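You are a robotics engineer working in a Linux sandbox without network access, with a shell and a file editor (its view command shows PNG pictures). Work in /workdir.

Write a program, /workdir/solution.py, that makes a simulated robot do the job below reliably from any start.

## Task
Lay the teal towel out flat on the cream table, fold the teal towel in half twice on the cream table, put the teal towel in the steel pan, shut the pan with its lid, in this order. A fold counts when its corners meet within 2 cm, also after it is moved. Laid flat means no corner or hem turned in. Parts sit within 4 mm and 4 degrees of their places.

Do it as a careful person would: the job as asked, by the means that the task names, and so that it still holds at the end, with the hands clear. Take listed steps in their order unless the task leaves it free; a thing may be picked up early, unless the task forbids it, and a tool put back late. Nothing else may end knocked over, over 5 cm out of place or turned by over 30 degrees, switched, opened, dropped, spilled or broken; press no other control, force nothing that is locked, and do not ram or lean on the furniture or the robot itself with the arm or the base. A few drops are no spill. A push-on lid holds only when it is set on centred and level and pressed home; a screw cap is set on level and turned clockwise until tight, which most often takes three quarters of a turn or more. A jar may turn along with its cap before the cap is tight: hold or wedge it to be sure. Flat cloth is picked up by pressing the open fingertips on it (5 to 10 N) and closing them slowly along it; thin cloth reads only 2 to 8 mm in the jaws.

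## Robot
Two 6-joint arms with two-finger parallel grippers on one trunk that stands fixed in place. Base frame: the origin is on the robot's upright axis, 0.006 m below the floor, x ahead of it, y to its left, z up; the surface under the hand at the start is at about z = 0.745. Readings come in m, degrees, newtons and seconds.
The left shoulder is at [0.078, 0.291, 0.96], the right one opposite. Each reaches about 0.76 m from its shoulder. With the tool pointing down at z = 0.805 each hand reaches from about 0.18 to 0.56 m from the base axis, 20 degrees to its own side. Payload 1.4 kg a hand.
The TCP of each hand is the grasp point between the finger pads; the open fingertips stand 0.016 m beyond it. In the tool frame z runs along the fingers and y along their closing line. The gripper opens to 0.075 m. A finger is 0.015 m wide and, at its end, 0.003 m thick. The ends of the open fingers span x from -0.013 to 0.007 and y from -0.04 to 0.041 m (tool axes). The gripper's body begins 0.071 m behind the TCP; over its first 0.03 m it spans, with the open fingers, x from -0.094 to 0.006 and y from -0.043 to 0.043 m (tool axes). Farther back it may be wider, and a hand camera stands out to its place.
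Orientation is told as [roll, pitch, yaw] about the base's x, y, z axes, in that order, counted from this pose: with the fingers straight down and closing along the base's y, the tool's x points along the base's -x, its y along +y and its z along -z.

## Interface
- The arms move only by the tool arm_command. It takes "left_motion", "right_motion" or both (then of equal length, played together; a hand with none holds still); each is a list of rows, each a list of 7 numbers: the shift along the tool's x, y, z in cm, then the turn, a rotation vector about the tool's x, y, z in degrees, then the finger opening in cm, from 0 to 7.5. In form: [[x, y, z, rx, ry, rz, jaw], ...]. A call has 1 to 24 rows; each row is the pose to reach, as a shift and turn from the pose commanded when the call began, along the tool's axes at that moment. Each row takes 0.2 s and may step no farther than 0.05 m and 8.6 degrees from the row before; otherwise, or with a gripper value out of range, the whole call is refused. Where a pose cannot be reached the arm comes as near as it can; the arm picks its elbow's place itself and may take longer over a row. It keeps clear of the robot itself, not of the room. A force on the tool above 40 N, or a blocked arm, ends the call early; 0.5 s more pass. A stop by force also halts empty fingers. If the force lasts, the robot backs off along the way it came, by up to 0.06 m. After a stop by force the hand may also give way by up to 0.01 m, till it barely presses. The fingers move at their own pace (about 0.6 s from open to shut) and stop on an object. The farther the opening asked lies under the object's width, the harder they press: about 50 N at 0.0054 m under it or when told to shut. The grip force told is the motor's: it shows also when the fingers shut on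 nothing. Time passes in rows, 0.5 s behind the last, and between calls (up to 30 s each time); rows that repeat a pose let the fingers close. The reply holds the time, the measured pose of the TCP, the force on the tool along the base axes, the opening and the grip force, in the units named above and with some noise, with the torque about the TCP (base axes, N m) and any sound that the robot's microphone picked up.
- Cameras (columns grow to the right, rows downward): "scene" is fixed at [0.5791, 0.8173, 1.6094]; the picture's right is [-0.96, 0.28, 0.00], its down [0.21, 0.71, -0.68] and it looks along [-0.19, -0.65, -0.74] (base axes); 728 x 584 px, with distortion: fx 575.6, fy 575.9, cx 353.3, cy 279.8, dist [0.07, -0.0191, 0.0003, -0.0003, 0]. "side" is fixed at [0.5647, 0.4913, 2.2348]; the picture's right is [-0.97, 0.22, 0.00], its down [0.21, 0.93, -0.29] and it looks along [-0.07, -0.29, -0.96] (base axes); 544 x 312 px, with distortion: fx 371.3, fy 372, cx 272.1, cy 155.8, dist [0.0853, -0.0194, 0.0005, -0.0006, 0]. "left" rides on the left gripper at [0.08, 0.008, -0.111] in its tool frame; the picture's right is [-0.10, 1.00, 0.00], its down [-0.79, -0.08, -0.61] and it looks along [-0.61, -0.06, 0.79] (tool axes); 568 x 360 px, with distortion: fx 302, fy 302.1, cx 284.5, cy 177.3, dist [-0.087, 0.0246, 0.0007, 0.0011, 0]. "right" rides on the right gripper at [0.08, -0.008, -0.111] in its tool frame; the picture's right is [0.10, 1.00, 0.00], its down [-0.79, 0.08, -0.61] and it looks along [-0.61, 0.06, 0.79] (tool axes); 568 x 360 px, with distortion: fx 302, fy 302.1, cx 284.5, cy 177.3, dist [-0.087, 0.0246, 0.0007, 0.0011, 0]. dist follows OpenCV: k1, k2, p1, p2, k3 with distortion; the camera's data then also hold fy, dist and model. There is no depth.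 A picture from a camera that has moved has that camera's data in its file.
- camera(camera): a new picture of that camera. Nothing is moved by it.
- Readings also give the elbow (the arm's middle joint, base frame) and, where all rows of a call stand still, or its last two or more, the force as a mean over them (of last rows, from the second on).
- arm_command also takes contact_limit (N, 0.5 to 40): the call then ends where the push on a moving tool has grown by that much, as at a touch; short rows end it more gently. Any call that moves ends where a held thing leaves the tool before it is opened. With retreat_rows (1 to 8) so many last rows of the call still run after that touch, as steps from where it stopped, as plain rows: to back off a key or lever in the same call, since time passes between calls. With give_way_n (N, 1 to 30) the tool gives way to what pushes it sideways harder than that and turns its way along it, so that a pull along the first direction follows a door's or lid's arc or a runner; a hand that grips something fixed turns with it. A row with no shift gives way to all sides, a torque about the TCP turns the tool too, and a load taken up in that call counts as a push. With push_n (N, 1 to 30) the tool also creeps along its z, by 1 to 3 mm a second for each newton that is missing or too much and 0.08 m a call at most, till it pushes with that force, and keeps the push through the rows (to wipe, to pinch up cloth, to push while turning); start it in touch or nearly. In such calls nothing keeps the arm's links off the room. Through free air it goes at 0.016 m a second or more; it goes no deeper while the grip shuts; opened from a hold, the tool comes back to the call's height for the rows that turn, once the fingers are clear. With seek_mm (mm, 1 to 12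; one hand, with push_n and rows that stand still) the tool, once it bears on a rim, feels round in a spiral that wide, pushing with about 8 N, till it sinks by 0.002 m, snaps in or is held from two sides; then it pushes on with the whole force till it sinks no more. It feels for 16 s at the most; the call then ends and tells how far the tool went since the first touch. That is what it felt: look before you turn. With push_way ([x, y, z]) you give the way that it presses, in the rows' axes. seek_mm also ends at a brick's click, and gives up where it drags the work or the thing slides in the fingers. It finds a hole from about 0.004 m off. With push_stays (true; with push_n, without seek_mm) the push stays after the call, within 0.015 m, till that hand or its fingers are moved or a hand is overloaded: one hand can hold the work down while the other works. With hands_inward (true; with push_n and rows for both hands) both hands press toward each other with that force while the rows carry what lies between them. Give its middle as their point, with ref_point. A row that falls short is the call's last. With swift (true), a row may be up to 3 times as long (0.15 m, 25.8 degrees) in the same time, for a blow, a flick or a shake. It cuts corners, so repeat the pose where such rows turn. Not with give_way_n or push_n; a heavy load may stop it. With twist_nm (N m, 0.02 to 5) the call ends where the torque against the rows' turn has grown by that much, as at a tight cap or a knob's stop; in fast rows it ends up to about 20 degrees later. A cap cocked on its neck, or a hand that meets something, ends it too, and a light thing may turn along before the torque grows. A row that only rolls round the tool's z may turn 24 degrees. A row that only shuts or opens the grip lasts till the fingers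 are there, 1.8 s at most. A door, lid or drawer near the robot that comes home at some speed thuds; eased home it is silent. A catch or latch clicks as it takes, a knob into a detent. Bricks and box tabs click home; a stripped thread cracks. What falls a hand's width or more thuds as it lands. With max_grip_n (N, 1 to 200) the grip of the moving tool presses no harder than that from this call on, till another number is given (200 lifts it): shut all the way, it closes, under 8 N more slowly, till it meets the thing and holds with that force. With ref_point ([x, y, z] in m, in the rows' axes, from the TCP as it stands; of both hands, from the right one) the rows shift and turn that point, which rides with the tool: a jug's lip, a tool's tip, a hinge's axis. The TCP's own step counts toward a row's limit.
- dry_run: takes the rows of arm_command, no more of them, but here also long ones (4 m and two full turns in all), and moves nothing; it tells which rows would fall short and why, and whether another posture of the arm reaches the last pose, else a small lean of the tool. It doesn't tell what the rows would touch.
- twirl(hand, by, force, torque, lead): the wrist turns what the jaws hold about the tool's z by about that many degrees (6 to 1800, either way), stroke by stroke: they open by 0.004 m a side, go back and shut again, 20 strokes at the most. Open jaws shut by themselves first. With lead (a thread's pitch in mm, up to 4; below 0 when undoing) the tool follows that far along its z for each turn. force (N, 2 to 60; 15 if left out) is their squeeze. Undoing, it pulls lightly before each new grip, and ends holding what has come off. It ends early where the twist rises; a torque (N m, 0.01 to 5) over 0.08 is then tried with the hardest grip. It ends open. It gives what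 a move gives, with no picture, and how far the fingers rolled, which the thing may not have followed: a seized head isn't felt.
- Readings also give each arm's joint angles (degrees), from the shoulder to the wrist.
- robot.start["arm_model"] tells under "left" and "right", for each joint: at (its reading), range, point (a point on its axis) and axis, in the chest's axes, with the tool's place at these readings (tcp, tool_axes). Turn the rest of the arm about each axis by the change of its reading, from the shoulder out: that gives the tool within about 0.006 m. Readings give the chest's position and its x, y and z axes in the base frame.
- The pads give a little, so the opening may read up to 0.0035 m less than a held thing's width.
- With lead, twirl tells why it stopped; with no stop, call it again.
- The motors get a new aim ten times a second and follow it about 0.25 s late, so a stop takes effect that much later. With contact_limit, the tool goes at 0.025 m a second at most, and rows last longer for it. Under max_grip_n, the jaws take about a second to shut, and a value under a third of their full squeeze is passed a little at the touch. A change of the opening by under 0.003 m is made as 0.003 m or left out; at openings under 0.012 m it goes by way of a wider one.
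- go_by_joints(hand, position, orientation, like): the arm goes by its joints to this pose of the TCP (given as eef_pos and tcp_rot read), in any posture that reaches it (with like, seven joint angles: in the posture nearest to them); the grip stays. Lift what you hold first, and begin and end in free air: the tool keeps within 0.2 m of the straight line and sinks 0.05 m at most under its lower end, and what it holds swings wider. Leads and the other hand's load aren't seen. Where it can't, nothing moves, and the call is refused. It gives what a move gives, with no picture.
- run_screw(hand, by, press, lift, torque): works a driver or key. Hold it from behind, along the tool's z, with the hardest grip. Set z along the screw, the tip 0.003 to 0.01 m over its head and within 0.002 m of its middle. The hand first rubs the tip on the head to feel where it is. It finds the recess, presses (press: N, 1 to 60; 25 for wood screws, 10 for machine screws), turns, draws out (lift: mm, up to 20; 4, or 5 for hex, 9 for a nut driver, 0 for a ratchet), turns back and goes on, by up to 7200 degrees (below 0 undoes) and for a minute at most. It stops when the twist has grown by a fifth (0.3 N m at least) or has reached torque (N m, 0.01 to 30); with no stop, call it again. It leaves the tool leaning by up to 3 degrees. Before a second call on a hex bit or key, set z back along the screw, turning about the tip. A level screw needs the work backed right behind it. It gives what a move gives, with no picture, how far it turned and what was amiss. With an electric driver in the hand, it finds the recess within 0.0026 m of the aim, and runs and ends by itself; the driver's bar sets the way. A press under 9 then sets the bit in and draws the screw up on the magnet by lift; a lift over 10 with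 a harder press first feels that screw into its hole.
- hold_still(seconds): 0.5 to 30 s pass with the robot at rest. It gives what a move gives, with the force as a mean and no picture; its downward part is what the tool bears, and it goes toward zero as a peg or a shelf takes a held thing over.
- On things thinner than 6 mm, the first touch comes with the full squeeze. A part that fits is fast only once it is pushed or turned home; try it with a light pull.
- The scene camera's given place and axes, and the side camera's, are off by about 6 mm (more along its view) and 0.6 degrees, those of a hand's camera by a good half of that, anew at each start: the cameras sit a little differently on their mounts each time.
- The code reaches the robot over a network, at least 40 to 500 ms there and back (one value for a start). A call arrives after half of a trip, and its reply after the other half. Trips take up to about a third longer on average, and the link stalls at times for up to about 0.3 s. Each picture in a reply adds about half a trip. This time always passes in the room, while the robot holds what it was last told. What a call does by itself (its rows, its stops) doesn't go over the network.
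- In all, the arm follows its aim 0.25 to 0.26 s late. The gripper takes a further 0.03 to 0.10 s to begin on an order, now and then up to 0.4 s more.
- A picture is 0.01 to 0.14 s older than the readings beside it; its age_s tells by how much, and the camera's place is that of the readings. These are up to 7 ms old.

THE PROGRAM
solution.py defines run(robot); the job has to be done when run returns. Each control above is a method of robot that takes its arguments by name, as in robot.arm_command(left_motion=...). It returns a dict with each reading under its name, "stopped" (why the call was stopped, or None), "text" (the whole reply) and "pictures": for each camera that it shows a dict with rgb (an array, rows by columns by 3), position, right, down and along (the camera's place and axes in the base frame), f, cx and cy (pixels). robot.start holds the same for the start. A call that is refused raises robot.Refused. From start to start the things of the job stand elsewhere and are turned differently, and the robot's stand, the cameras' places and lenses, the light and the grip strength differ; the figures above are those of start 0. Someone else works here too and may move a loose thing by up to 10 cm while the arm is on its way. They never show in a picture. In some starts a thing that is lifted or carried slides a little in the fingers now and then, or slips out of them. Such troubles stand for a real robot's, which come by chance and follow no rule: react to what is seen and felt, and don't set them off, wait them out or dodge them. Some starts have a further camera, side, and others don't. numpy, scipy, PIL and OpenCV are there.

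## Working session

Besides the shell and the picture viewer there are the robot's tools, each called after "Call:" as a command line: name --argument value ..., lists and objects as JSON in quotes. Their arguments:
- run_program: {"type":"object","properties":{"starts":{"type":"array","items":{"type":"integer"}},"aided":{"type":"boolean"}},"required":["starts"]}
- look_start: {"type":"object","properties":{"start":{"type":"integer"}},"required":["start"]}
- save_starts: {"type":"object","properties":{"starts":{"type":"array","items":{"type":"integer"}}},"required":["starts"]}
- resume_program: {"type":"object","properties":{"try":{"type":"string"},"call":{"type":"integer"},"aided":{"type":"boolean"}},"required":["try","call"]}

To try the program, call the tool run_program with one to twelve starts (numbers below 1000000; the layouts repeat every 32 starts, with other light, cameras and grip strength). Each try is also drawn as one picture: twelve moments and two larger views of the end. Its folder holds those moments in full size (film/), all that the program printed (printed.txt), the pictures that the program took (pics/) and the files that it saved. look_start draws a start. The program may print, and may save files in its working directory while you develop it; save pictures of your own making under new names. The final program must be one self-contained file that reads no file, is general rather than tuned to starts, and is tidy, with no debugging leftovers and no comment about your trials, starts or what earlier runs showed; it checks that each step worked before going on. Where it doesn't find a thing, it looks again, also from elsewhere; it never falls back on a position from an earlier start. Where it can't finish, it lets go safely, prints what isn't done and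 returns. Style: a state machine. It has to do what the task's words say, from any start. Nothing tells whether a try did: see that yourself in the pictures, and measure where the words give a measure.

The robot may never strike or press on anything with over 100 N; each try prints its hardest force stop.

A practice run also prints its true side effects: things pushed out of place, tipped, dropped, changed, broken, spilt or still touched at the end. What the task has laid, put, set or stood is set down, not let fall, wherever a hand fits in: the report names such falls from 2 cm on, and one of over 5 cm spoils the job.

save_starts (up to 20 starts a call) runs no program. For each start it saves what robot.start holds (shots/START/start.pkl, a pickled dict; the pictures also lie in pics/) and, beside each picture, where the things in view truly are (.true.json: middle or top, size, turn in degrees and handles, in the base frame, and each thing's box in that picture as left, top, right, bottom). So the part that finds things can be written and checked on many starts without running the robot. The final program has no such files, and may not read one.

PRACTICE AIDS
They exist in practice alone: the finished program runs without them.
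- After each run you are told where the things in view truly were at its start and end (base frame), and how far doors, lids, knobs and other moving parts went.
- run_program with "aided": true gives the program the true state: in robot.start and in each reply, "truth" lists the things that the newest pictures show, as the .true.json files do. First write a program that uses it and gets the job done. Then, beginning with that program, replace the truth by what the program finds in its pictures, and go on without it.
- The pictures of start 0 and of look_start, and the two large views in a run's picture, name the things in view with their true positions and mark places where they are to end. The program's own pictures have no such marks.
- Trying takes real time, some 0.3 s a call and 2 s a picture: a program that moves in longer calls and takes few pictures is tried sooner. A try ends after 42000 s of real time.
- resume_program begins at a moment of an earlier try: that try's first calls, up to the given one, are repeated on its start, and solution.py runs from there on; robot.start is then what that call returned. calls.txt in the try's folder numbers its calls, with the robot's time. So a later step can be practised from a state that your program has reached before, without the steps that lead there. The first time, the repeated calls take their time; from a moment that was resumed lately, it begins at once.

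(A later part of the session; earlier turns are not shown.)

```bash
cd /workdir && sed -n 1,420p src/80_job.py
```

```text
# ---------------------------------------------------------------- the job

class State(Enum):
    CALIBRATE = auto()
    CLEAR_SITE = auto()
    INSPECT = auto()
    GRAB = auto()
    TAKE_TAIL = auto()
    HAND_OVER = auto()
    STRETCH = auto()
    TAKE_FLAP = auto()
    TAKE_HEM = auto()
    LAY_OUT = auto()
    SMOOTH = auto()
    FOLD_ONCE = auto()
    UNFOLD = auto()
    FOLD_AGAIN = auto()
    CHECK_FOLD = auto()
    DRAG_NEAR = auto()
    STOW = auto()
    CHECK_PAN = auto()
    FETCH_LID = auto()
    SHUT_PAN = auto()
    CHECK_LID = auto()
    FREE_LID = auto()
    RECOVER = auto()
    GIVE_UP = auto()
    DONE = auto()


class Job:
    """The state machine. Each state is the method of its name, which gives the next state."""

    MOST_VISITS, MOST_SECONDS = 200, 8000
    MOST_OFFSET, MOST_SPREAD = 0.0135, 0.0195  # between corners, after the first and after the second fold
    LEAST_HANG, DIAGONAL_HANG = 0.27, 0.445

    def __init__(self, robot):
        self.body = Body(robot)
        self.scene = Scene(self.body)
        self.hands = Hands(self.body, self.scene)
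        self.bundle = Bundle(self.body, self.scene, self.hands)
        self.lid = Lid(self.body, self.scene, self.hands)
        self.state = State.CALIBRATE
        self.visits = Counter()
        self.failures = []        # the states that have failed since the last fold, in their order
        self.site = None          # where the towel is worked on
        self.shape = None         # the towel as it was last inspected
        self.folds = 0            # how many folds it should have
        self.holder = None        # the hand that has held it longer
        self.hang = 0.0           # how far it hung from that hand
        self.tails = 0            # how many lowest corners were taken since it was picked up
        self.hems = []            # the long sides by which it has been laid out: 1 the far one, -1 the near one
        self.end = -1             # at which end the four corners were brought together: 1 the left one, -1 the right one
        self.laid = None          # the place of the twice folded towel; its x axis points to the side with the hems
        self.covered = {}         # where each hand saw its lower corners before the others were laid on them
        self.missed = []          # where the towel was last tried to be picked up
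        self.smoothed = self.stowed = False

    def run(self):
        while self.state is not State.DONE:
            self.visits[self.state] += 1
            if self.visits[self.state] > self.MOST_VISITS or self.body.readings["t"] > self.MOST_SECONDS + 1000 * self.stowed:
                self.state = State.GIVE_UP
            try:
                self.state = getattr(self, self.state.name.lower())()
            except (StepFailed, ValueError, IndexError, cv2.error) as failure:  # the latter: nothing to measure in a picture
                print(f"{self.state.name}: {failure}")
                self.failures.append(self.state)
                self.state = State.RECOVER

    # ---- helpers

    def both(self, *steps, aside=0.0):
        """Ways for both hands from steps of (x on the site, height, span between the hands), no farther than they reach."""
        def places(x, height, span):
            pair = {hand: self.site.to_base([x, aside + SIDE[hand] * span / 2, height]) for hand in HANDS}
            too_far = x > -0.1 and any(length(pair[hand] - SHOULDER[hand]) > 0.71 for hand in HANDS)
            return places(x - 0.01, height, span) if too_far else pair

        return {hand: np.array([places(*step)[hand] for step in steps]) for hand in HANDS}

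    def pointing(self, degrees):
        """Yaws that make held corners point outward, by that angle from straight ahead."""
        return {hand: self.site.yaw + SIDE[hand] * degrees * DEG + self.hands.corner_yaw[hand] for hand in HANDS}

    def outline(self, pictures, height, whole=False):
        return Outline(pictures, self.scene.table_z + height, self.site.p, 0.65, whole)

    def side_view(self, hand, stack):
        """The same layers as seen from low down beyond their end, where the lowest one shows; None if they can't be."""
        picture = self.scene.low_view(hand, stack.corner, stack.out)
        with suppress(StepFailed):
            return picture and Stack(picture, self.scene.table_z + 0.003, stack.corner, stack.out, stack.side)

    def pair(self, hand, corner, out, side, radius=0.05):
        """The outer of two corners that the first fold has brought together, and how far inward of it the other is."""
        above = Stack(self.scene.close_view(hand, corner), self.scene.table_z + 0.008, corner, out, side, radius)
        corner, offset, low = above.corner, np.ptp(above.corners(0.024, CLOTH / 2) @ side), self.side_view(hand, above)
        dbg_pair(above.corner, out, side, offset, low and low.notch())
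        if low:
            corner, offset = corner + side * ((low.corner - corner) @ side) / 2, max(offset, low.notch())
        return corner, offset

    def corner_spread(self, shape):
        """How far apart the four corners of the twice folded towel are, as most of three looks from above show."""
        corner, out, stacks = shape.corners[1, self.end], self.end * shape.along, []
        self.laid = level_pose(corner - TOWEL_HALF / 2 @ [shape.across, out], self.scene.table_z, shape.yaw)
        hand, tilt = self.scene.nearer_hand(corner), 0.0 if self.in_pan() else 0.15
        for slant in (tilt * out - 0.12 * shape.across, -0.05 * out, tilt * out + 0.1 * shape.across):
            stacks.append(Stack(self.scene.close_view(hand, corner, slant), self.scene.table_z + 0.014, corner, out, shape.across))
        gap = np.median([spread(np.vstack([stack.corners(0.045, 0.01), *self.covered.get(hand, [])])) for stack in stacks])
        low = None if self.in_pan() else self.side_view(HANDS[self.end < 0], stacks[-1])
        dbg("stacks", [mm(spread(stack.corners(0.045, 0.01))) for stack in stacks], [mm(stack.notch()) for stack in stacks], [mm(length(stack.slant) / 10) for stack in stacks])
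        dbg_stack(gap, shape, self.end, stacks[-1].notch(), low and low.notch(), 0)
        self.covered = {}
        return max(gap, (low or stacks[-1]).notch())

    def in_pan(self):
        return outside(self.scene.places["pan"], OUTER_HALF, self.laid.p[:2]) < 0

    def pinch_hem(self, hem):
        """Pinch both corners of a long side."""
        self.hems.append(hem)
        for hand in HANDS:
            out = unit(hem * self.shape.across + SIDE[hand] * self.shape.along)
            self.hands.pinch_tip(hand, self.shape.corners[hem, SIDE[hand]], out)

    def begin_anew(self):
        self.folds, self.hems = 0, []
        return State.INSPECT

    def hanging_length(self, hand):
        """How far the towel hangs down from a hand, as the other hand sees it; the scene camera adds depth."""
        body, tip, other = self.body, self.body.tip(hand), OTHER[hand]
        body.travel({other: np.r_[bearing(tip - SHOULDER[other]), WATCHING]}, JAW_OPEN)
        body.wait(1.0)
        pictures, grid = [body.look(name) for name in ("scene", other)], plan_grid(tip, 0, 0.12, 0.008)
        depth = (grid - tip[:2]) @ unit((tip - pictures[1].camera.p)[:2])
        for drop in np.arange(0.52, 0.15, -0.005):
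            afar, close = (sample(p.towel, p.project(at_height(grid, tip[2] - drop))) > 0 for p in pictures)
            if np.sum(close & (afar & (depth < 0.06) | (np.abs(depth + 0.03) < 0.01))) >= 4:
                dbg("hang", mm(drop), mm(tip - true_corners()[true_corners()[:, 2].argmin()]))
                return max(drop, self.LEAST_HANG)
        return self.LEAST_HANG

    # ---- states: getting ready

    def calibrate(self):
        for hand in HANDS:
            self.body.draw_in(hand)
        self.scene.calibrate()
        return State.CLEAR_SITE

    def clear_site(self):
        """Choose where to work, and move the lid aside if it is in the way."""
        scene = self.scene
        picture = scene.overview((scene.places["lid"].p + scene.places["pan"].p) / 2)
        self.site = choose_site(scene.table, scene.places["pan"])
        move = self.lid.plan_parking(self.site, self.outline(scene.showing_towel([picture]), 0.025, whole=True))
        if move is None:
            return State.INSPECT
        self.lid.shift(move)
        return State.CLEAR_SITE

    def inspect(self):
        """See how the towel lies, and decide from that what comes next."""
        scene, site = self.scene, self.site
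        pictures = [scene.overview(site.p)]
        if self.folds < 2:
            views = [scene.view(hand, site.to_base([-0.03, SIDE[hand] * 0.14, 0]), 0.4) for hand in HANDS]
            pictures += [line_up(view, pictures[0], site.p + UP * CLOTH * (0.6 + self.folds)) for view in views]
        else:
            pictures += [scene.view("right", self.laid.p, 0.4)]
        pictures = scene.showing_towel(pictures)

        def shape_seen(beside=None):
            return Shape(scene.survey(pictures, CLOTH / 2 * 2 ** self.folds, site.p, beside), site.yaw)

        laid_down = self.folds or self.hems
        self.shape = shape = shape_seen(scene.places["pan"] if laid_down else None)
        dbg_shape(shape)
        self.folds = next((folds for folds in range(self.folds, 0, -1) if shape.is_neat(folds)), 0)
        if self.folds == 2:
            return State.CHECK_FOLD
        if self.folds == 1:
            return State.UNFOLD if self.failures.count(State.FOLD_AGAIN) > 1 else State.FOLD_AGAIN
        if length(choose_site(scene.table, scene.places["pan"]).p - site.p) > 0.025:
            return State.CLEAR_SITE
        if abs(shape.yaw - site.yaw) < 20 * DEG:
            if not self.smoothed and shape.outline.area > 0.112 and min(shape.widths) < 0.285:
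                return State.SMOOTH
            if shape.is_neat(0):
                return State.FOLD_ONCE
        if abs(shape.yaw - site.yaw) < 45 * DEG and shape.open_hem(self.hems):
            return State.TAKE_HEM
        self.shape = shape_seen() if laid_down else shape
        return State.GRAB

    # ---- states: spreading the towel

    def grab(self):
        """Pinch the heap where it sticks out and a hand gets at it easily; failing that, anywhere."""
        outline, hands = self.shape.outline, self.hands
        tips = [outline.tip(heading(angle)) for angle in np.arange(0, 360, 30) * DEG]
        inner = [(spot, None) for spot in outline.cells[::len(outline.cells) // 40 + 1] if outline.angle_at(spot, 0.025) > 6]

        def cost(option):
            hand, (spot, out) = option
            crowding = max(0.0, 0.06 - abs(outside(self.scene.places["pan"], OUTER_HALF, spot)))
            overhang = max(0.0, outside(self.scene.table, TABLE_HALF, spot) + 0.02)
            return (0.1 * outline.angle_at(spot) + (out is None) + abs(length(spot - SHOULDER[hand][:2]) - 0.36)
                    + 5 * (crowding + overhang + max(0.0, 0.26 - spot[0]))
                    + 0.6 * sum(length(spot - tried) < 0.05 for tried in self.missed))

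        for hand, (spot, out) in sorted(itertools.product(HANDS, tips + inner), key=cost):
            if hands.gets_at(hand, spot if out is None else spot - 0.04 * out):
                self.missed.append(spot)
                self.body.travel({OTHER[hand]: rest_posture(OTHER[hand], 10 * DEG)})
                if out is None:
                    hands.pinch_spot(hand, spot)
                else:
                    hands.pinch_tip(hand, spot, out)
                self.holder, self.tails, self.missed, self.hems = hand, 0, [], []
                return State.TAKE_TAIL
        raise StepFailed("the towel is out of reach")

    def take_tail(self):
        """Let the towel hang, trail its lowest corner out on the table, and pinch that with the other hand."""
        body, hands, site, hand, other = self.body, self.hands, self.site, self.holder, OTHER[self.holder]
        homeward = np.clip(-SIDE[hand] * site.p[1] - 0.03, 0, 0.12)
        start, end = site.to_base([[-0.04, SIDE[hand] * (y + homeward), 0] for y in (-0.17, 0.2)])[:, :2]
        start = self.scene.handy_spot(start, {hand: 0.6, other: 0.46})
        for _ in range(3):
            end = self.scene.handy_spot(start + 0.37 * unit(end - start), {hand: 0.58}, clear_of=())
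        way = unit(end - start)
        hands.carry({hand: [body.tip(hand) + UP * 0.05] + [at_height(start + 0.13 * way, site.p[2] + z) for z in (0.36, 0.57)]},
                    0.5, self.pointing(135))
        self.hang = self.hanging_length(hand)
        body.travel({other: rest_posture(other, 15 * DEG)})
        travel = np.linspace(0, length(end - start), 4)
        heights = np.sqrt(np.maximum((self.hang + np.array([0.04, -0.03, -0.035, -0.035])) ** 2 - travel ** 2, 0.12 ** 2))
        path = np.column_stack([start + travel[:, None] * way, site.p[2] + heights])
        hands.carry({hand: np.vstack([path, at_height(end, site.p[2] + min(heights[-1], 0.19))])}, 0.6)

        def tail():
            return self.outline([self.scene.view(other, start + 0.08 * way, 0.33)], CLOTH, whole=True).tip(-way)

        self.tails += 1
        if self.hang > self.DIAGONAL_HANG or self.tails > 1:
            tip, out = tail()
            if length(tip - end) > 0.27 and hands.gets_at(other, tip - 0.05 * out):
                hands.pinch_lone_tip(other, tip, out)
                return State.STRETCH
        hands.carry({hand: [at_height(end + 0.02 * way, site.p[2] + 0.035)]})
        hands.let_go({hand: UP * 0.12})
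        body.travel({hand: rest_posture(hand, 15 * DEG)}, JAW_OPEN)
        tip, out = tail()
        self.holder = other if hands.gets_at(other, tip - 0.07 * out) else hand
        if self.holder == hand:
            body.travel({other: rest_posture(other, 15 * DEG)})
        hands.pinch_lone_tip(self.holder, tip, out)
        return State.TAKE_TAIL

    def hand_over(self):
        """Go on with the corner just taken, and give up the older grip."""
        old, new = self.holder, OTHER[self.holder]
        side = SIDE[old]
        self.hands.carry({new: self.site.to_base([[-0.04, -side * 0.05, 0.36]]),
                          old: self.site.to_base([[-0.04, side * 0.15, 0.36 - 0.4 * self.hang]])}, yaws=self.pointing(135))
        self.hands.let_go({old: self.site.axes @ [0, side * 0.09, 0.03]})
        self.body.travel({old: rest_posture(old, 10 * DEG)}, JAW_OPEN)
        self.holder = new
        return State.TAKE_TAIL

    def stretch(self):
        """Pull the towel taut between the hands: the span tells whether they hold opposite corners."""
        self.hands.carry(self.both((-0.06, 0.28, 0.3), (-0.11, 0.3, 0.36)), yaws=self.pointing(110))
        span = self.hands.tighten(0.55)
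        dbg("span", span)
        if span > 0.45:
            return State.TAKE_FLAP
        if self.tails < 5:
            return State.HAND_OVER
        raise StepFailed("the hands don't get hold of opposite corners")

    def take_flap(self):
        """Lay the towel down along its diagonal, and move one hand to the corner of the half that lies on top."""
        body, site = self.body, self.site
        span = length(body.tip("left") - body.tip("right"))
        farther = OTHER[self.scene.nearer_hand(site.p)]
        usual = site.to_base([-0.045, SIDE[farther] * 0.097, 0])
        ahead, aside, _ = at_height(self.scene.handy_spot(usual, {farther: 0.48}) - usual[:2], 0) @ site.axes
        self.hands.carry(self.both((-0.13 + ahead / 2, 0.25, span), (-0.03 + ahead, 0.18, span), (0.14 + ahead, 0.04, span), aside=aside))
        pictures = [body.look(name) for name in HANDS + ("scene",)]
        outline, ends = self.outline(pictures, CLOTH), {hand: body.tip(hand)[:2] for hand in HANDS}
        along = unit(ends["left"] - ends["right"])
        outs = {hand: unit(leftward(along) + SIDE[hand] * 0.25 * along) for hand in HANDS}
        tips = {hand: sum(ends.values()) / 2 + 0.185 * leftward(along) + SIDE[hand] * 0.097 * along for hand in HANDS}
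        for hand in HANDS:
            with suppress(StepFailed):
                corner = outline.corner(outs[hand], tips[hand], 0.08)
                if np.all(length(outline.cut_off - corner) > 0.012):
                    tips[hand] = corner

        def contrast(hand):
            way = unit(ends[OTHER[hand]] - SIDE[hand] * 0.03 * along - tips[hand])
            return sum(hem_contrast(p, site.p[2] + 1.5 * CLOTH, tips[hand] + 0.14 * way, tips[hand] + 0.24 * way) for p in pictures)

        hand = max(HANDS, key=contrast)
        dbg("contrast", np.array([contrast(h) for h in HANDS], float))
        self.hands.let_go({hand: site.axes @ [0, SIDE[hand] * 0.03, 0.1]})
        self.hands.pinch_tip(hand, tips[hand], outs[hand])
        self.hems = [-1]
        return State.LAY_OUT

    def take_hem(self):
        self.pinch_hem(self.shape.open_hem(self.hems))
        return State.LAY_OUT

    def lay_out(self):
        """Let the towel hang from a long side, draw it out over the table, and smooth the held corners."""
        hands, hem = self.hands, self.hems[-1]
        hands.carry(self.both((0, 0.2, 0.31), (0.03 - 0.14 * hem, 0.34, 0.33)), 0.6, self.pointing(90 - 45 * hem))
        span = hands.tighten(0.47)
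        dbg("span", span)
        if not 0.315 < span < 0.435:
            raise StepFailed("the hands don't hold a long side")
        steps = ((-0.21, 0.3), (-0.2, 0.26), (-0.12, 0.23), (-0.02, 0.185), (0.075, 0.1), (0.15, 0.02))
        hands.carry(self.both(*[(0.035 + x * hem, height, span) for x, height in steps]), 0.5)
        hands.put_down({hand: (self.site.axes @ [hem * 0.03, SIDE[hand] * 0.025, 0])[:2] for hand in HANDS})
        self.smoothed = False
        return State.INSPECT

    def smooth(self):
        """Draw the corners of one long side outward, which takes the last ridges out."""
        shape, self.smoothed = self.shape, True
        spots = {side: {hand: shape.corners[side, SIDE[hand]] - 0.022 * (side * shape.across + SIDE[hand] * shape.along) for hand in HANDS}
                 for side in (1, -1)}
        lies_near = self.site.from_base(at_height(shape.centre, 0))[0] < 0.01
        side = 1 if lies_near and all(itertools.starmap(self.hands.gets_at, spots[1].items())) else -1
        self.hands.smooth(spots[side], {hand: 0.035 * side * shape.across + 0.012 * SIDE[hand] * shape.along for hand in HANDS})
        return State.INSPECT

    # ---- states: folding

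    def fold_once(self):
        """Lift the towel by the middles of its short sides, so that it hangs doubled, and draw it down on the table."""
        body, hands, site, corners = self.body, self.hands, self.site, self.shape.corners
        for hand in HANDS:
            hands.pinch_middle(hand, corners[-1, SIDE[hand]], corners[1, SIDE[hand]])
        span = length(body.tip("left") - body.tip("right"))
        room = {name: outside(place, OUTER_HALF, border(site.p, site.yaw, TOWEL_HALF)).min()
                for name, place in self.scene.places.items()}
        aside = -max(0.0, min(0.065 - room["lid"], room["pan"] - 0.012)) if site.p[1] > -0.05 else max(0.0, room["lid"] - 0.01)
        hands.carry(self.both((0.02, 0.12, span), (0.07, 0.2, span), aside=aside), 0.5,
                    {hand: body.yaw(hand) + site.yaw - self.shape.yaw for hand in HANDS})
        span = hands.tighten(0.46)
        # While the hems land, the fingers point ahead; else the upper layer, on the inside of the bend, comes out longer.
        steps = np.array([(0.14, 0.17, 80), (0.13, 0.14, 80), (0.06, 0.112, 80), (0.01, 0.075, 65), (-0.04, 0.035, 45), (-0.09, 0.02, 28)])
        nearer = np.clip(site.p[0] - 0.415, 0, 0.05)
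        hands.carry(self.both(*[(x - nearer, height, span) for x, height, _ in steps], aside=aside), 0.4,
                    tipping=np.outer(steps[:, 2] * DEG, -site.axes[:, 1]))
        body.move({hand: [(None, 0.025), (None, 0.04)] + [(body.aimed_pose(hand).shifted(site.axes @ [x, SIDE[hand] * 0.005, z]), 0.04)
                                                          for x, z in ((-0.008, 0.02), (-0.008, 0.05), (0.02, 0.12))] for hand in HANDS}, 0.4)
        self.folds, self.failures, self.hems = 1, [], []
        return State.INSPECT

    def unfold(self):
        """Pinch the corners of the upper layer alone, to lay the doubled towel out again."""
        self.folds, self.hems = 0, []
        self.pinch_hem(1)
        if max(map(self.body.opening, HANDS)) > Hands.THICK:
            raise StepFailed("the lower layer came along")
        return State.LAY_OUT

    def plan_second_fold(self):
        """The grip, how far it drags the towel so that the hands can work at the other end, and its tilt there."""
        hands, corners, options = self.hands, self.shape.corners, []
        stower = self.bundle.stower()
        for hand, lean in itertools.product(HANDS, (0, 6, -6, 12, 20)):
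            grip = EndGrip(hand, int(SIDE[hand]), lean * DEG)
            out = unit(corners[1, grip.end] - corners[1, -grip.end])
            inward = grip.end * leftward(out)
            if hands.can_take(grip, corners[1, grip.end] + inward * grip.FROM_CORNER, out):
                for drag in np.arange(0.03, 0.36, 0.01):
                    corner = corners[1, -grip.end] + out * drag
                    crease = corner + out * TOWEL_HALF[1] + np.outer(np.linspace(0, TOWEL_HALF[0], 8), inward)
                    room = min(outside(place, OUTER_HALF, crease).min() for place in self.scene.places.values())
                    cost = 1.5 * abs(lean) + 600 * max(0.0, 0.012 - room) + 10 * drag
                    options += [(cost + (tilt + 40) ** 2 / 35 + 12 * (taker != stower), grip, out, inward, corner, tilt, taker)
                                for tilt in range(-40, -9, 5) for taker in (stower, hand)]
        for _, grip, out, inward, corner, tilt, taker in sorted(options, key=lambda option: option[0]):
            place = level_pose(corner + TOWEL_HALF / 2 @ [inward, out] + 0.015 * unit(corner - SHOULDER[taker][:2]), self.scene.table_z, bearing(-inward))
            if (hands.can_lay(grip, corner + inward * grip.FROM_CORNER - 0.005 * out, 0.024, bearing(out), tilt)
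                    and any(self.bundle.grips(taker, -grip.end, place))):
                return grip, out, corner, tilt
        raise StepFailed("the towel lies out of reach for the second fold")

    def fold_again(self):
        """Lay one end of the doubled towel on the other."""
        body, scene, hands, corners = self.body, self.scene, self.hands, self.shape.corners
        grip, out, target, tilt = self.plan_second_fold()
        hand, other, inward, angle = grip.hand, OTHER[grip.hand], grip.end * leftward(out), bearing(out)
        corner, upper_offset = self.pair(hand, corners[1, grip.end], out, -inward)
        if upper_offset > self.MOST_OFFSET:
            return State.UNFOLD
        hands.take_end(grip, corner, out)
        dbg_held(hand, out)
        start, top = body.tip(hand)[:2], target + inward * grip.FROM_CORNER + out * 0.3
        hands.carry_end(grip, [(start, 0.025, angle, grip.TILT), (start + out * 0.04, 0.02, angle, grip.TILT),
                               (0.7 * start + 0.3 * top + out * 0.03, 0.11, angle, 20), (top, 0.21, angle, 0)], 0.5)
        target, lower_offset = self.pair(other, target, -out, -inward, 0.11)
        body.travel({other: rest_posture(other, 10 * DEG)})

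        def descent(*steps):
            goal = grip.letting_go(target + inward * (lower_offset - upper_offset) / 2, out, body.opening(hand))
            return [(goal + out * way, height, angle, share * tilt) for way, height, share in steps]
```

```bash
cd /workdir && sed -n 420,700p src/80_job.py
```

```text
            return [(goal + out * way, height, angle, share * tilt) for way, height, share in steps]

        hands.carry_end(grip, [(top, 0.21, angle, 0), *descent((0.128, 0.14, 0.6), (0.055, 0.075, 1))], 0.4)
        # The last of the way goes by this hand's own camera, which errs as its fingers do.
        before = target
        with suppress(StepFailed):
            seen = self.outline([scene.without_walls(body.look(hand))], 1.6 * CLOTH).corner(-out - inward, target, 0.035)
            target = seen if length(seen - target) < 0.018 else target
        dbg("fold2", hand, round(grip.lean / DEG), tilt, mm(target), "shift", mm([(target - before) @ -out, (target - before) @ -inward]), "open", body.opening(hand))
        hands.carry_end(grip, descent((0.048, 0.07, 1), (0.013, 0.04, 1), (0, 0.024, 1)), 0.4)
        dbg_held(hand, out)
        both_layers = body.opening(hand) > 0.0031
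        hands.release(hand, -out, ((0, 0.01), (0, 0.01), (0.02, 0.014), (0.025, 0.08)), 0.03)
        if not both_layers:
            return self.begin_anew()
        self.folds, self.failures, self.end = 2, [], -grip.end
        self.covered = {name: [seen, seen + inward * lower_offset] for name, seen in ((other, before), (hand, target))}
        self.laid = level_pose(target + TOWEL_HALF / 2 @ [inward, out], scene.table_z, bearing(-inward))
        return State.INSPECT

    def check_fold(self):
        return State.STOW if self.corner_spread(self.shape) < self.MOST_SPREAD else self.begin_anew()

    # ---- states: the pan

    def drag_near(self):
        """Draw the folded towel to where the hand that can reach the pan gets at it."""
        grip, goal = self.bundle.plan_drag(self.end, self.laid)
        dbg("drag", grip, mm(goal.p - self.laid.p), round(goal.yaw / DEG))
        self.bundle.drag(grip, self.laid, goal)
        self.laid = goal
        return State.INSPECT

    def stow(self):
        """Carry the folded towel by its open corner, and lay it down along the pan."""
        bundle = self.bundle
        self.scene.find("pan")
        plan = bundle.plan(bundle.grips(bundle.stower(), self.end, self.laid))
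        if plan is None:
            return State.DRAG_NEAR
        grip, goal, poses = plan
        dbg("stow", grip, mm(goal.p), round(goal.yaw / DEG), round(bundle.landing(grip, goal)[0]))
        place = bundle.take(grip, self.laid)
        if self.body.opening(grip.hand) < bundle.FULL:
            bundle.let_go(grip)
            raise StepFailed("the fingers didn't get hold of all layers")
        self.folds = 0
        bundle.lift(grip, place, poses[0])
        if self.scene.has_moved("pan"):
            plan = bundle.plan([grip])
            if plan is None:
                raise StepFailed("the pan has been moved")
            _, goal, poses = plan
        bundle.lay(grip, poses)
        dbg_end("off", grip, goal)
        self.laid, self.folds = goal, 2
        return State.CHECK_PAN

    def check_pan(self):
        """All of the towel has to lie inside the pan, still folded."""
        scene = self.scene
        pan = scene.find("pan")
        pictures = [scene.without_walls(scene.view("right", pan.p + self.laid.axes[:, 0] * x, 0.42)) for x in (-0.05, 0.06)]
        shape = Shape(self.outline(pictures, 2 * CLOTH), self.laid.yaw)
        dbg_shape(shape)
        dbg("inpan", mm(self.laid.from_base(at_height(shape.centre, 0))[:2] * [1, self.end]), round(wrap(shape.yaw - self.laid.yaw) / DEG) * self.end, len(shape.outline.cut_off))
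        if not shape.is_neat(2) or shape.size[1] > 0.243:  # a layer that has slipped out of the grip sticks out a little
            self.bundle.squeeze = 24
        elif outside(pan, OUTER_HALF, shape.outline.cells).max() < 0 and self.corner_spread(shape) < self.MOST_SPREAD:
            return State.FETCH_LID
        return self.begin_anew()

    def fetch_lid(self):
        """Bring the lid to where one hand can take it to the pan with ease."""
        self.stowed = True
        self.scene.find("lid")
        direct = self.lid.plan_to_pan()
        relay = None if direct and direct.cost < 0.8 else self.lid.plan_relay(direct)
        if relay:
            self.lid.shift(relay)
            return State.FETCH_LID
        if direct is None:
            raise StepFailed("the lid is out of reach")
        return State.SHUT_PAN

    def shut_pan(self):
        self.body.travel({"left": rest_posture("left", 30 * DEG)})
        self.scene.find("pan")
        move = self.lid.plan_to_pan()
        if move is None:
            return State.FETCH_LID
        self.lid.shut(move)
        return State.CHECK_LID

    def check_lid(self):
        """The lid was felt to sink home; see that it has stayed there, and take the hands clear."""
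        knob = self.lid.knob_over_pan()
        dbg_final()
        if knob is not None and length((knob - self.scene.places["pan"].p)[:2]) > 0.025:
            return State.FREE_LID
        for hand in HANDS:
            self.body.draw_in(hand)
        return State.DONE

    def free_lid(self):
        """If the lid has come to lie on the pan without being seated, take it back to the table."""
        knob = None if self.lid.lies_on_table() else self.lid.knob_over_pan()
        if knob is not None:
            pan = self.scene.places["pan"].p
            self.lid.take_off(knob, pan + 0.39 * unit(at_height([0.4, 0.1] - pan[:2], 0)))
        return State.FETCH_LID

    # ---- states: when something went wrong

    def recover(self):
        """Put down what is held, draw the arms in, and go on from what has been done so far."""
        self.free_hands()
        if self.scene.table is None:
            return State.CALIBRATE
        if self.stowed:
            return State.FREE_LID
        failed = self.failures[-1]
        if self.failures.count(failed) % 3 == 0:
            self.begin_anew()
        if self.folds == 0:
            return State.CLEAR_SITE
        return State.CHECK_PAN if self.folds == 2 and self.in_pan() else State.INSPECT

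    def give_up(self):
        self.free_hands()
        steps = ("lay the towel out flat and fold it", "fold it again", "put it in the pan", "shut the pan")
        print("Not done: " + "; ".join(steps[self.folds + self.stowed:]))
        return State.DONE

    def free_hands(self):
        """First the empty hands, so that they are out of the way of the others."""
        body = self.body
        holding = [hand for hand in HANDS if body.holds(hand)]
        self.withdraw([hand for hand in HANDS if hand not in holding])
        with suppress(StepFailed):
            if holding and body.opening(holding[0]) > Lid.KNOB_WIDTHS[0]:
                self.lid.put_back(holding[0])
            elif holding:
                self.put_back(holding)
        self.withdraw(holding)

    def raised(self, hand, height):
        """The place of the fingertips, if they rise to at least that height."""
        tip = self.body.tip(hand)
        return at_height(tip, max(tip[2], self.scene.table_z + height))

    def withdraw(self, hands):
        for hand in hands:
            with suppress(StepFailed):
                self.hands.let_go({hand: self.raised(hand, 0.16) - self.body.tip(hand)})
        for hand in hands:
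            self.body.draw_in(hand)

    def put_back(self, holding):
        """Lay the towel down on the site."""
        ways = self.both(*(((0, 0.45, -0.2), (0, 0.03, 0.26)) if len(holding) == 1 else
                           ((-0.02, 0.3, 0.24), (0.02, 0.03, 0.24))))
        self.hands.carry({hand: np.vstack([self.raised(hand, 0.1), ways[hand]]) for hand in holding}, 0.5)


def run(robot):
    Job(robot).run()
```

```bash
cd /workdir && cat src/50_body.py
```

```text
# ---------------------------------------------------------------- moving the arms

class StepFailed(Exception):
    """A step didn't work; the state machine looks again and retries."""


# The joints after the swing, for an arm that is drawn in and looks ahead.
WATCHING = np.array([-35, 115, 62, 0, 0]) * DEG


def tool_axes(yaw, lean=0.0, tilt=0.0):
    """Fingers down and closing across the heading yaw; lean points them ahead, tilt to the left."""
    return turn(UP * yaw) @ turn([tilt, 0.0, 0.0]) @ turn([0.0, -lean, 0.0]) @ TOOL_DOWN


def rest_posture(hand, swing):
    """The arm drawn in, its hand high, swung outward by that angle."""
    return np.array([SIDE[hand] * swing, -8 * DEG, 102 * DEG, 80 * DEG, 0.0, 0.0])


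def tip_pose(point, axes):
    """The pose that has the middle of the fingertips at the point."""
    return Pose(np.asarray(point, float) - axes @ TIP, axes)


def deck_gap(pose):
    """How far an open hand is from the deck that carries the arms."""
    balls = np.vstack([HAND_BALLS, OPEN_FINGER_BALLS])
    return box_gap(pose.to_base(balls[:, :3]), balls[:, 3], DECK)


def arms_gap(postures):
    return ball_gap(*(arm_balls(hand, postures[hand]) for hand in HANDS))


class Body:
    """The robot's controls, in true poses: the calibration is applied both ways."""

    ROW_SHIFT, ROW_TURN, ROWS_A_CALL = 0.047, 8.2 * DEG, 24
    LAG_SHIFT, LAG_TURN = 0.004, 0.6 * DEG
    EMPTY = 0.0012

    def __init__(self, robot):
        self.robot = robot
        self.readings = robot.start
        self.aim = {hand: self.read_pose(hand) for hand in HANDS}
        self.jaw = {hand: min(self.opening(hand), JAW_OPEN) for hand in HANDS}
        self.rest_joints = {hand: list(robot.start[hand + "_joint angles"]) for hand in HANDS}
        self.lenses = {name: Picture(name, robot.start["pictures"][name]) for name in HANDS + ("scene",)}
        self.calibration = Calibration({hand: self.aim[hand].inverse() @ self.lenses[hand].told for hand in HANDS})

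    def read_pose(self, hand):
        spin = Rotation.from_euler("xyz", self.readings[hand + "_tcp_rot"], degrees=True).as_matrix()
        return Pose(np.array(self.readings[hand + "_eef_pos"], float), spin @ TOOL_DOWN)

    def opening(self, hand):
        return float(self.readings[hand + "_opening"])

    def holds(self, hand):
        return self.jaw[hand] < self.EMPTY < self.opening(hand)

    def pose(self, hand):
        return self.calibration.true_pose(hand, posture_for(hand, self.read_pose(hand)))

    def tip(self, hand):
        return self.pose(hand).to_base(TIP)

    def yaw(self, hand):
        """The yaw that the hand would have if it were stood upright."""
        axes = self.aimed_pose(hand).axes
        lean = np.cross(axes[:, 2], -UP)
        return bearing(-turn(unit(lean) * np.arccos(np.clip(-axes[2, 2], -1, 1))) @ axes[:, 0])

    def posture(self, hand):
        return posture_for(hand, self.pose(hand))

    def aimed_pose(self, hand):
        return self.calibration.true_pose(hand, posture_for(hand, self.aim[hand]))

    def aimed_posture(self, hand):
        return posture_for(hand, self.aimed_pose(hand))

    def reaches(self, hand, pose, margin=3 * DEG):
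        """Within the joints' ranges and clear of the robot's trunk and of the arm's own links."""
        posture = self.calibration.read_posture(hand, pose)
        if slack(posture) < margin:
            return False
        balls = arm_balls(hand, posture + self.calibration.joint_errors[hand])
        own, upper = balls[:len(HAND_BALLS)], balls[len(HAND_BALLS):len(HAND_BALLS) + 6]
        return min(deck_gap(pose), box_gap(balls[:, :3], balls[:, 3], MAST), ball_gap(own, upper)) > 0.012

    def has_room(self, hand, pose):
        """Clear of the other arm, unless that one is free to make way."""
        other = OTHER[hand]
        return not self.holds(other) or arms_gap({hand: posture_for(hand, pose), other: self.aimed_posture(other)}) > 0.02

    def reaching_pose(self, hand, point, axes):
        """The fingertips at the point, the hand tipped away from its shoulder no more than it needs to get there."""
        hinge = unit(np.cross(point - SHOULDER[hand], UP))
        for angle in sorted(np.arange(-39, 106, 3) * DEG, key=abs):
            pose = tip_pose(point, turn(angle * hinge) @ axes)
            if self.reaches(hand, pose):
                return pose
        raise StepFailed("a place is out of reach")

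    def as_read(self, hand, pose):
        """What to ask of the robot for a true pose."""
        posture = self.calibration.read_posture(hand, pose)
        if slack(np.r_[posture[:5], 0.0]) < 0:
            with suppress(StepFailed):
                posture = self.calibration.read_posture(hand, self.reaching_pose(hand, pose.to_base(TIP), pose.axes))
        return forward(hand, np.clip(posture, POSTURE_LOW, POSTURE_HIGH))[0]

    def look(self, name):
        picture = Picture(name, self.robot.camera(camera=name)["pictures"][name])
        if name in HANDS:
            picture.posture = posture_for(name, picture.told @ self.calibration.mounts[name].inverse())
        picture.camera = self.calibration.camera(picture)
        for hand in HANDS:
            if hand != name:
                picture.hide_balls(arm_balls(hand, self.posture(hand)))
            picture.hide_fingers(self.pose(hand), self.opening(hand))
        for box in (DECK, MAST):
            picture.hide_hull(box_corners(box, 12))
        return picture

    def move(self, paths, speed=1.0, **options):
        """As play, for paths that end in free air, where the readings show what the aim truly is."""
        done = self.play(paths, speed, **options)
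        for hand in paths:
            read, aim = self.read_pose(hand), self.aim[hand]
            shift, twist = aim.p - read.p, turn_vector(read.axes.T @ aim.axes)
            self.aim[hand] = Pose(read.p + unit(shift) * min(length(shift), self.LAG_SHIFT),
                                  read.axes @ turn(unit(twist) * min(length(twist), self.LAG_TURN)))
        return done

    def play(self, paths, speed=1.0, **options):
        """Go through lists of (pose, jaw) for each hand; None keeps either. False if stopped on the way."""
        rows = {hand: [(self.aim[hand], self.jaw[hand])] for hand in paths}
        for leg in zip(*paths.values()):
            ends, count = {}, 1
            for hand, (pose, jaw) in zip(paths, leg):
                start, start_jaw = rows[hand][-1]
                end = start if pose is None else self.as_read(hand, pose)
                ends[hand] = (start, end, start_jaw, start_jaw if jaw is None else jaw)
                count = max(count, int(np.ceil(length(end.p - start.p) / (self.ROW_SHIFT * speed))),
                            int(np.ceil(length(turn_vector(start.axes.T @ end.axes)) / (self.ROW_TURN * speed ** 0.5))))
            for hand, (start, end, start_jaw, end_jaw) in ends.items():
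                rows[hand] += [(start.towards(end, share), start_jaw + share * (end_jaw - start_jaw))
                               for share in np.arange(1, count + 1) / count]
        total = len(next(iter(rows.values())))
        return all(self.send({hand: rows[hand][first:first + self.ROWS_A_CALL] for hand in rows}, options)
                   for first in range(1, total, self.ROWS_A_CALL))

    def send(self, rows, options):
        motions = {}
        for hand in rows:
            back = self.aim[hand].inverse()
            motions[hand + "_motion"] = [
                np.r_[100 * (back @ pose).p, turn_vector((back @ pose).axes) / DEG, np.clip(100 * jaw, 0, 7.5)].tolist()
                for pose, jaw in rows[hand]]
        try:
            self.readings = self.robot.arm_command(**motions, **options)
        except self.robot.Refused as refusal:
            raise StepFailed(f"a move was refused: {refusal}") from refusal
        stopped = self.readings["stopped"] or "out of reach" in self.readings["text"]
        for hand in rows:
            if stopped:
                self.take_up_aim(hand, [(self.aim[hand], self.jaw[hand])] + rows[hand])
            else:
                self.aim[hand], self.jaw[hand] = rows[hand][-1]
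        return not stopped

    def take_up_aim(self, hand, rows):
        """After a stop the aim lies on the rows' line, as far along as the tool got."""
        read = self.read_pose(hand)
        passed = [(a.towards(b, share), jaw) for (a, _), (b, jaw) in zip(rows, rows[1:]) for share in np.linspace(0, 1, 21)]
        pose, self.jaw[hand] = min(
            passed, key=lambda row: length(row[0].p - read.p) + 0.05 * np.linalg.norm(row[0].axes - read.axes))
        self.aim[hand] = read if "measured" in self.readings["text"] or length(pose.p - read.p) > 0.008 else pose

    def sink(self, hand, pose, jaw, heights):
        """Come down to a pose step by step, each step making up for what the last one missed sideways."""
        offset = np.zeros(3)
        for index, height in enumerate(heights):
            if not self.play({hand: [(pose.shifted(offset + UP * height), jaw)]}, 0.25 if index else 0.7):
                raise StepFailed("a hand was held up on its way down")
            offset = np.clip(offset + 0.8 * at_height(pose.p - self.pose(hand).p, 0.0), -0.012, 0.012)

    def wait(self, seconds):
        self.readings = self.robot.hold_still(seconds=seconds)

    def route(self, goals):
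        """Postures on the way to these, joint by joint; None if the robot would be in its own way."""
        now = {hand: self.aimed_posture(hand) for hand in HANDS}
        count = max(1, int(np.ceil(max(np.abs(goals[hand] - now[hand]).max() for hand in goals) / (14 * DEG))))
        steps = [{hand: now[hand] + share * (goals[hand] - now[hand]) for hand in goals}
                 for share in np.arange(1, count + 1) / count]
        return steps if all(arms_gap({**now, **step}) > min(0.01, arms_gap(now) - 0.002) for step in steps) else None

    def travel(self, goals, jaw=None, speed=1.0):
        """Go through free air to a posture for each hand, and make sure of getting there."""
        steps = self.route(goals)
        if steps is None:
            for hand in itertools.filterfalse(self.holds, HANDS):
                self.follow(self.route({hand: rest_posture(hand, 10 * DEG)}) or [], None, speed)
            steps = self.route(goals)
        if steps is None or not self.follow(steps, jaw, speed):
            raise StepFailed("an arm was held up on its way")
        for _ in range(3):
            astray = [hand for hand in goals if length(self.pose(hand).p - forward(hand, goals[hand])[0].p) > 0.012]
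            if not astray:
                return
            self.follow([{hand: goals[hand] for hand in astray}], jaw, speed)
        raise StepFailed("a hand didn't reach its place")

    def go_to(self, hand, pose, jaw=None):
        self.travel({hand: posture_for(hand, self.reaching_pose(hand, pose.to_base(TIP), pose.axes))}, jaw)

    def draw_in(self, hand):
        """Bring an empty hand to rest, if need be by the robot's own way."""
        posture = rest_posture(hand, 15 * DEG)
        try:
            self.travel({hand: posture}, JAW_OPEN)
        except StepFailed:
            pose = forward(hand, posture)[0]
            with suppress(self.robot.Refused):
                self.readings = self.robot.go_by_joints(
                    hand=hand, position=pose.p.tolist(), like=self.rest_joints[hand],
                    orientation=Rotation.from_matrix(pose.axes @ TOOL_DOWN).as_euler("xyz", degrees=True).tolist())
                self.aim[hand] = self.read_pose(hand)

    def follow(self, steps, jaw, speed):
        paths = {}
        for hand in steps[0] if steps else ():
            floor = min(self.aimed_pose(hand).p[2], forward(hand, steps[-1][hand])[0].p[2])
            poses = [forward(hand, step[hand])[0] for step in steps]
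            paths[hand] = [(pose.shifted(UP * max(0.0, floor - pose.p[2])), jaw) for pose in poses]
        return not paths or self.move(paths, speed)
```

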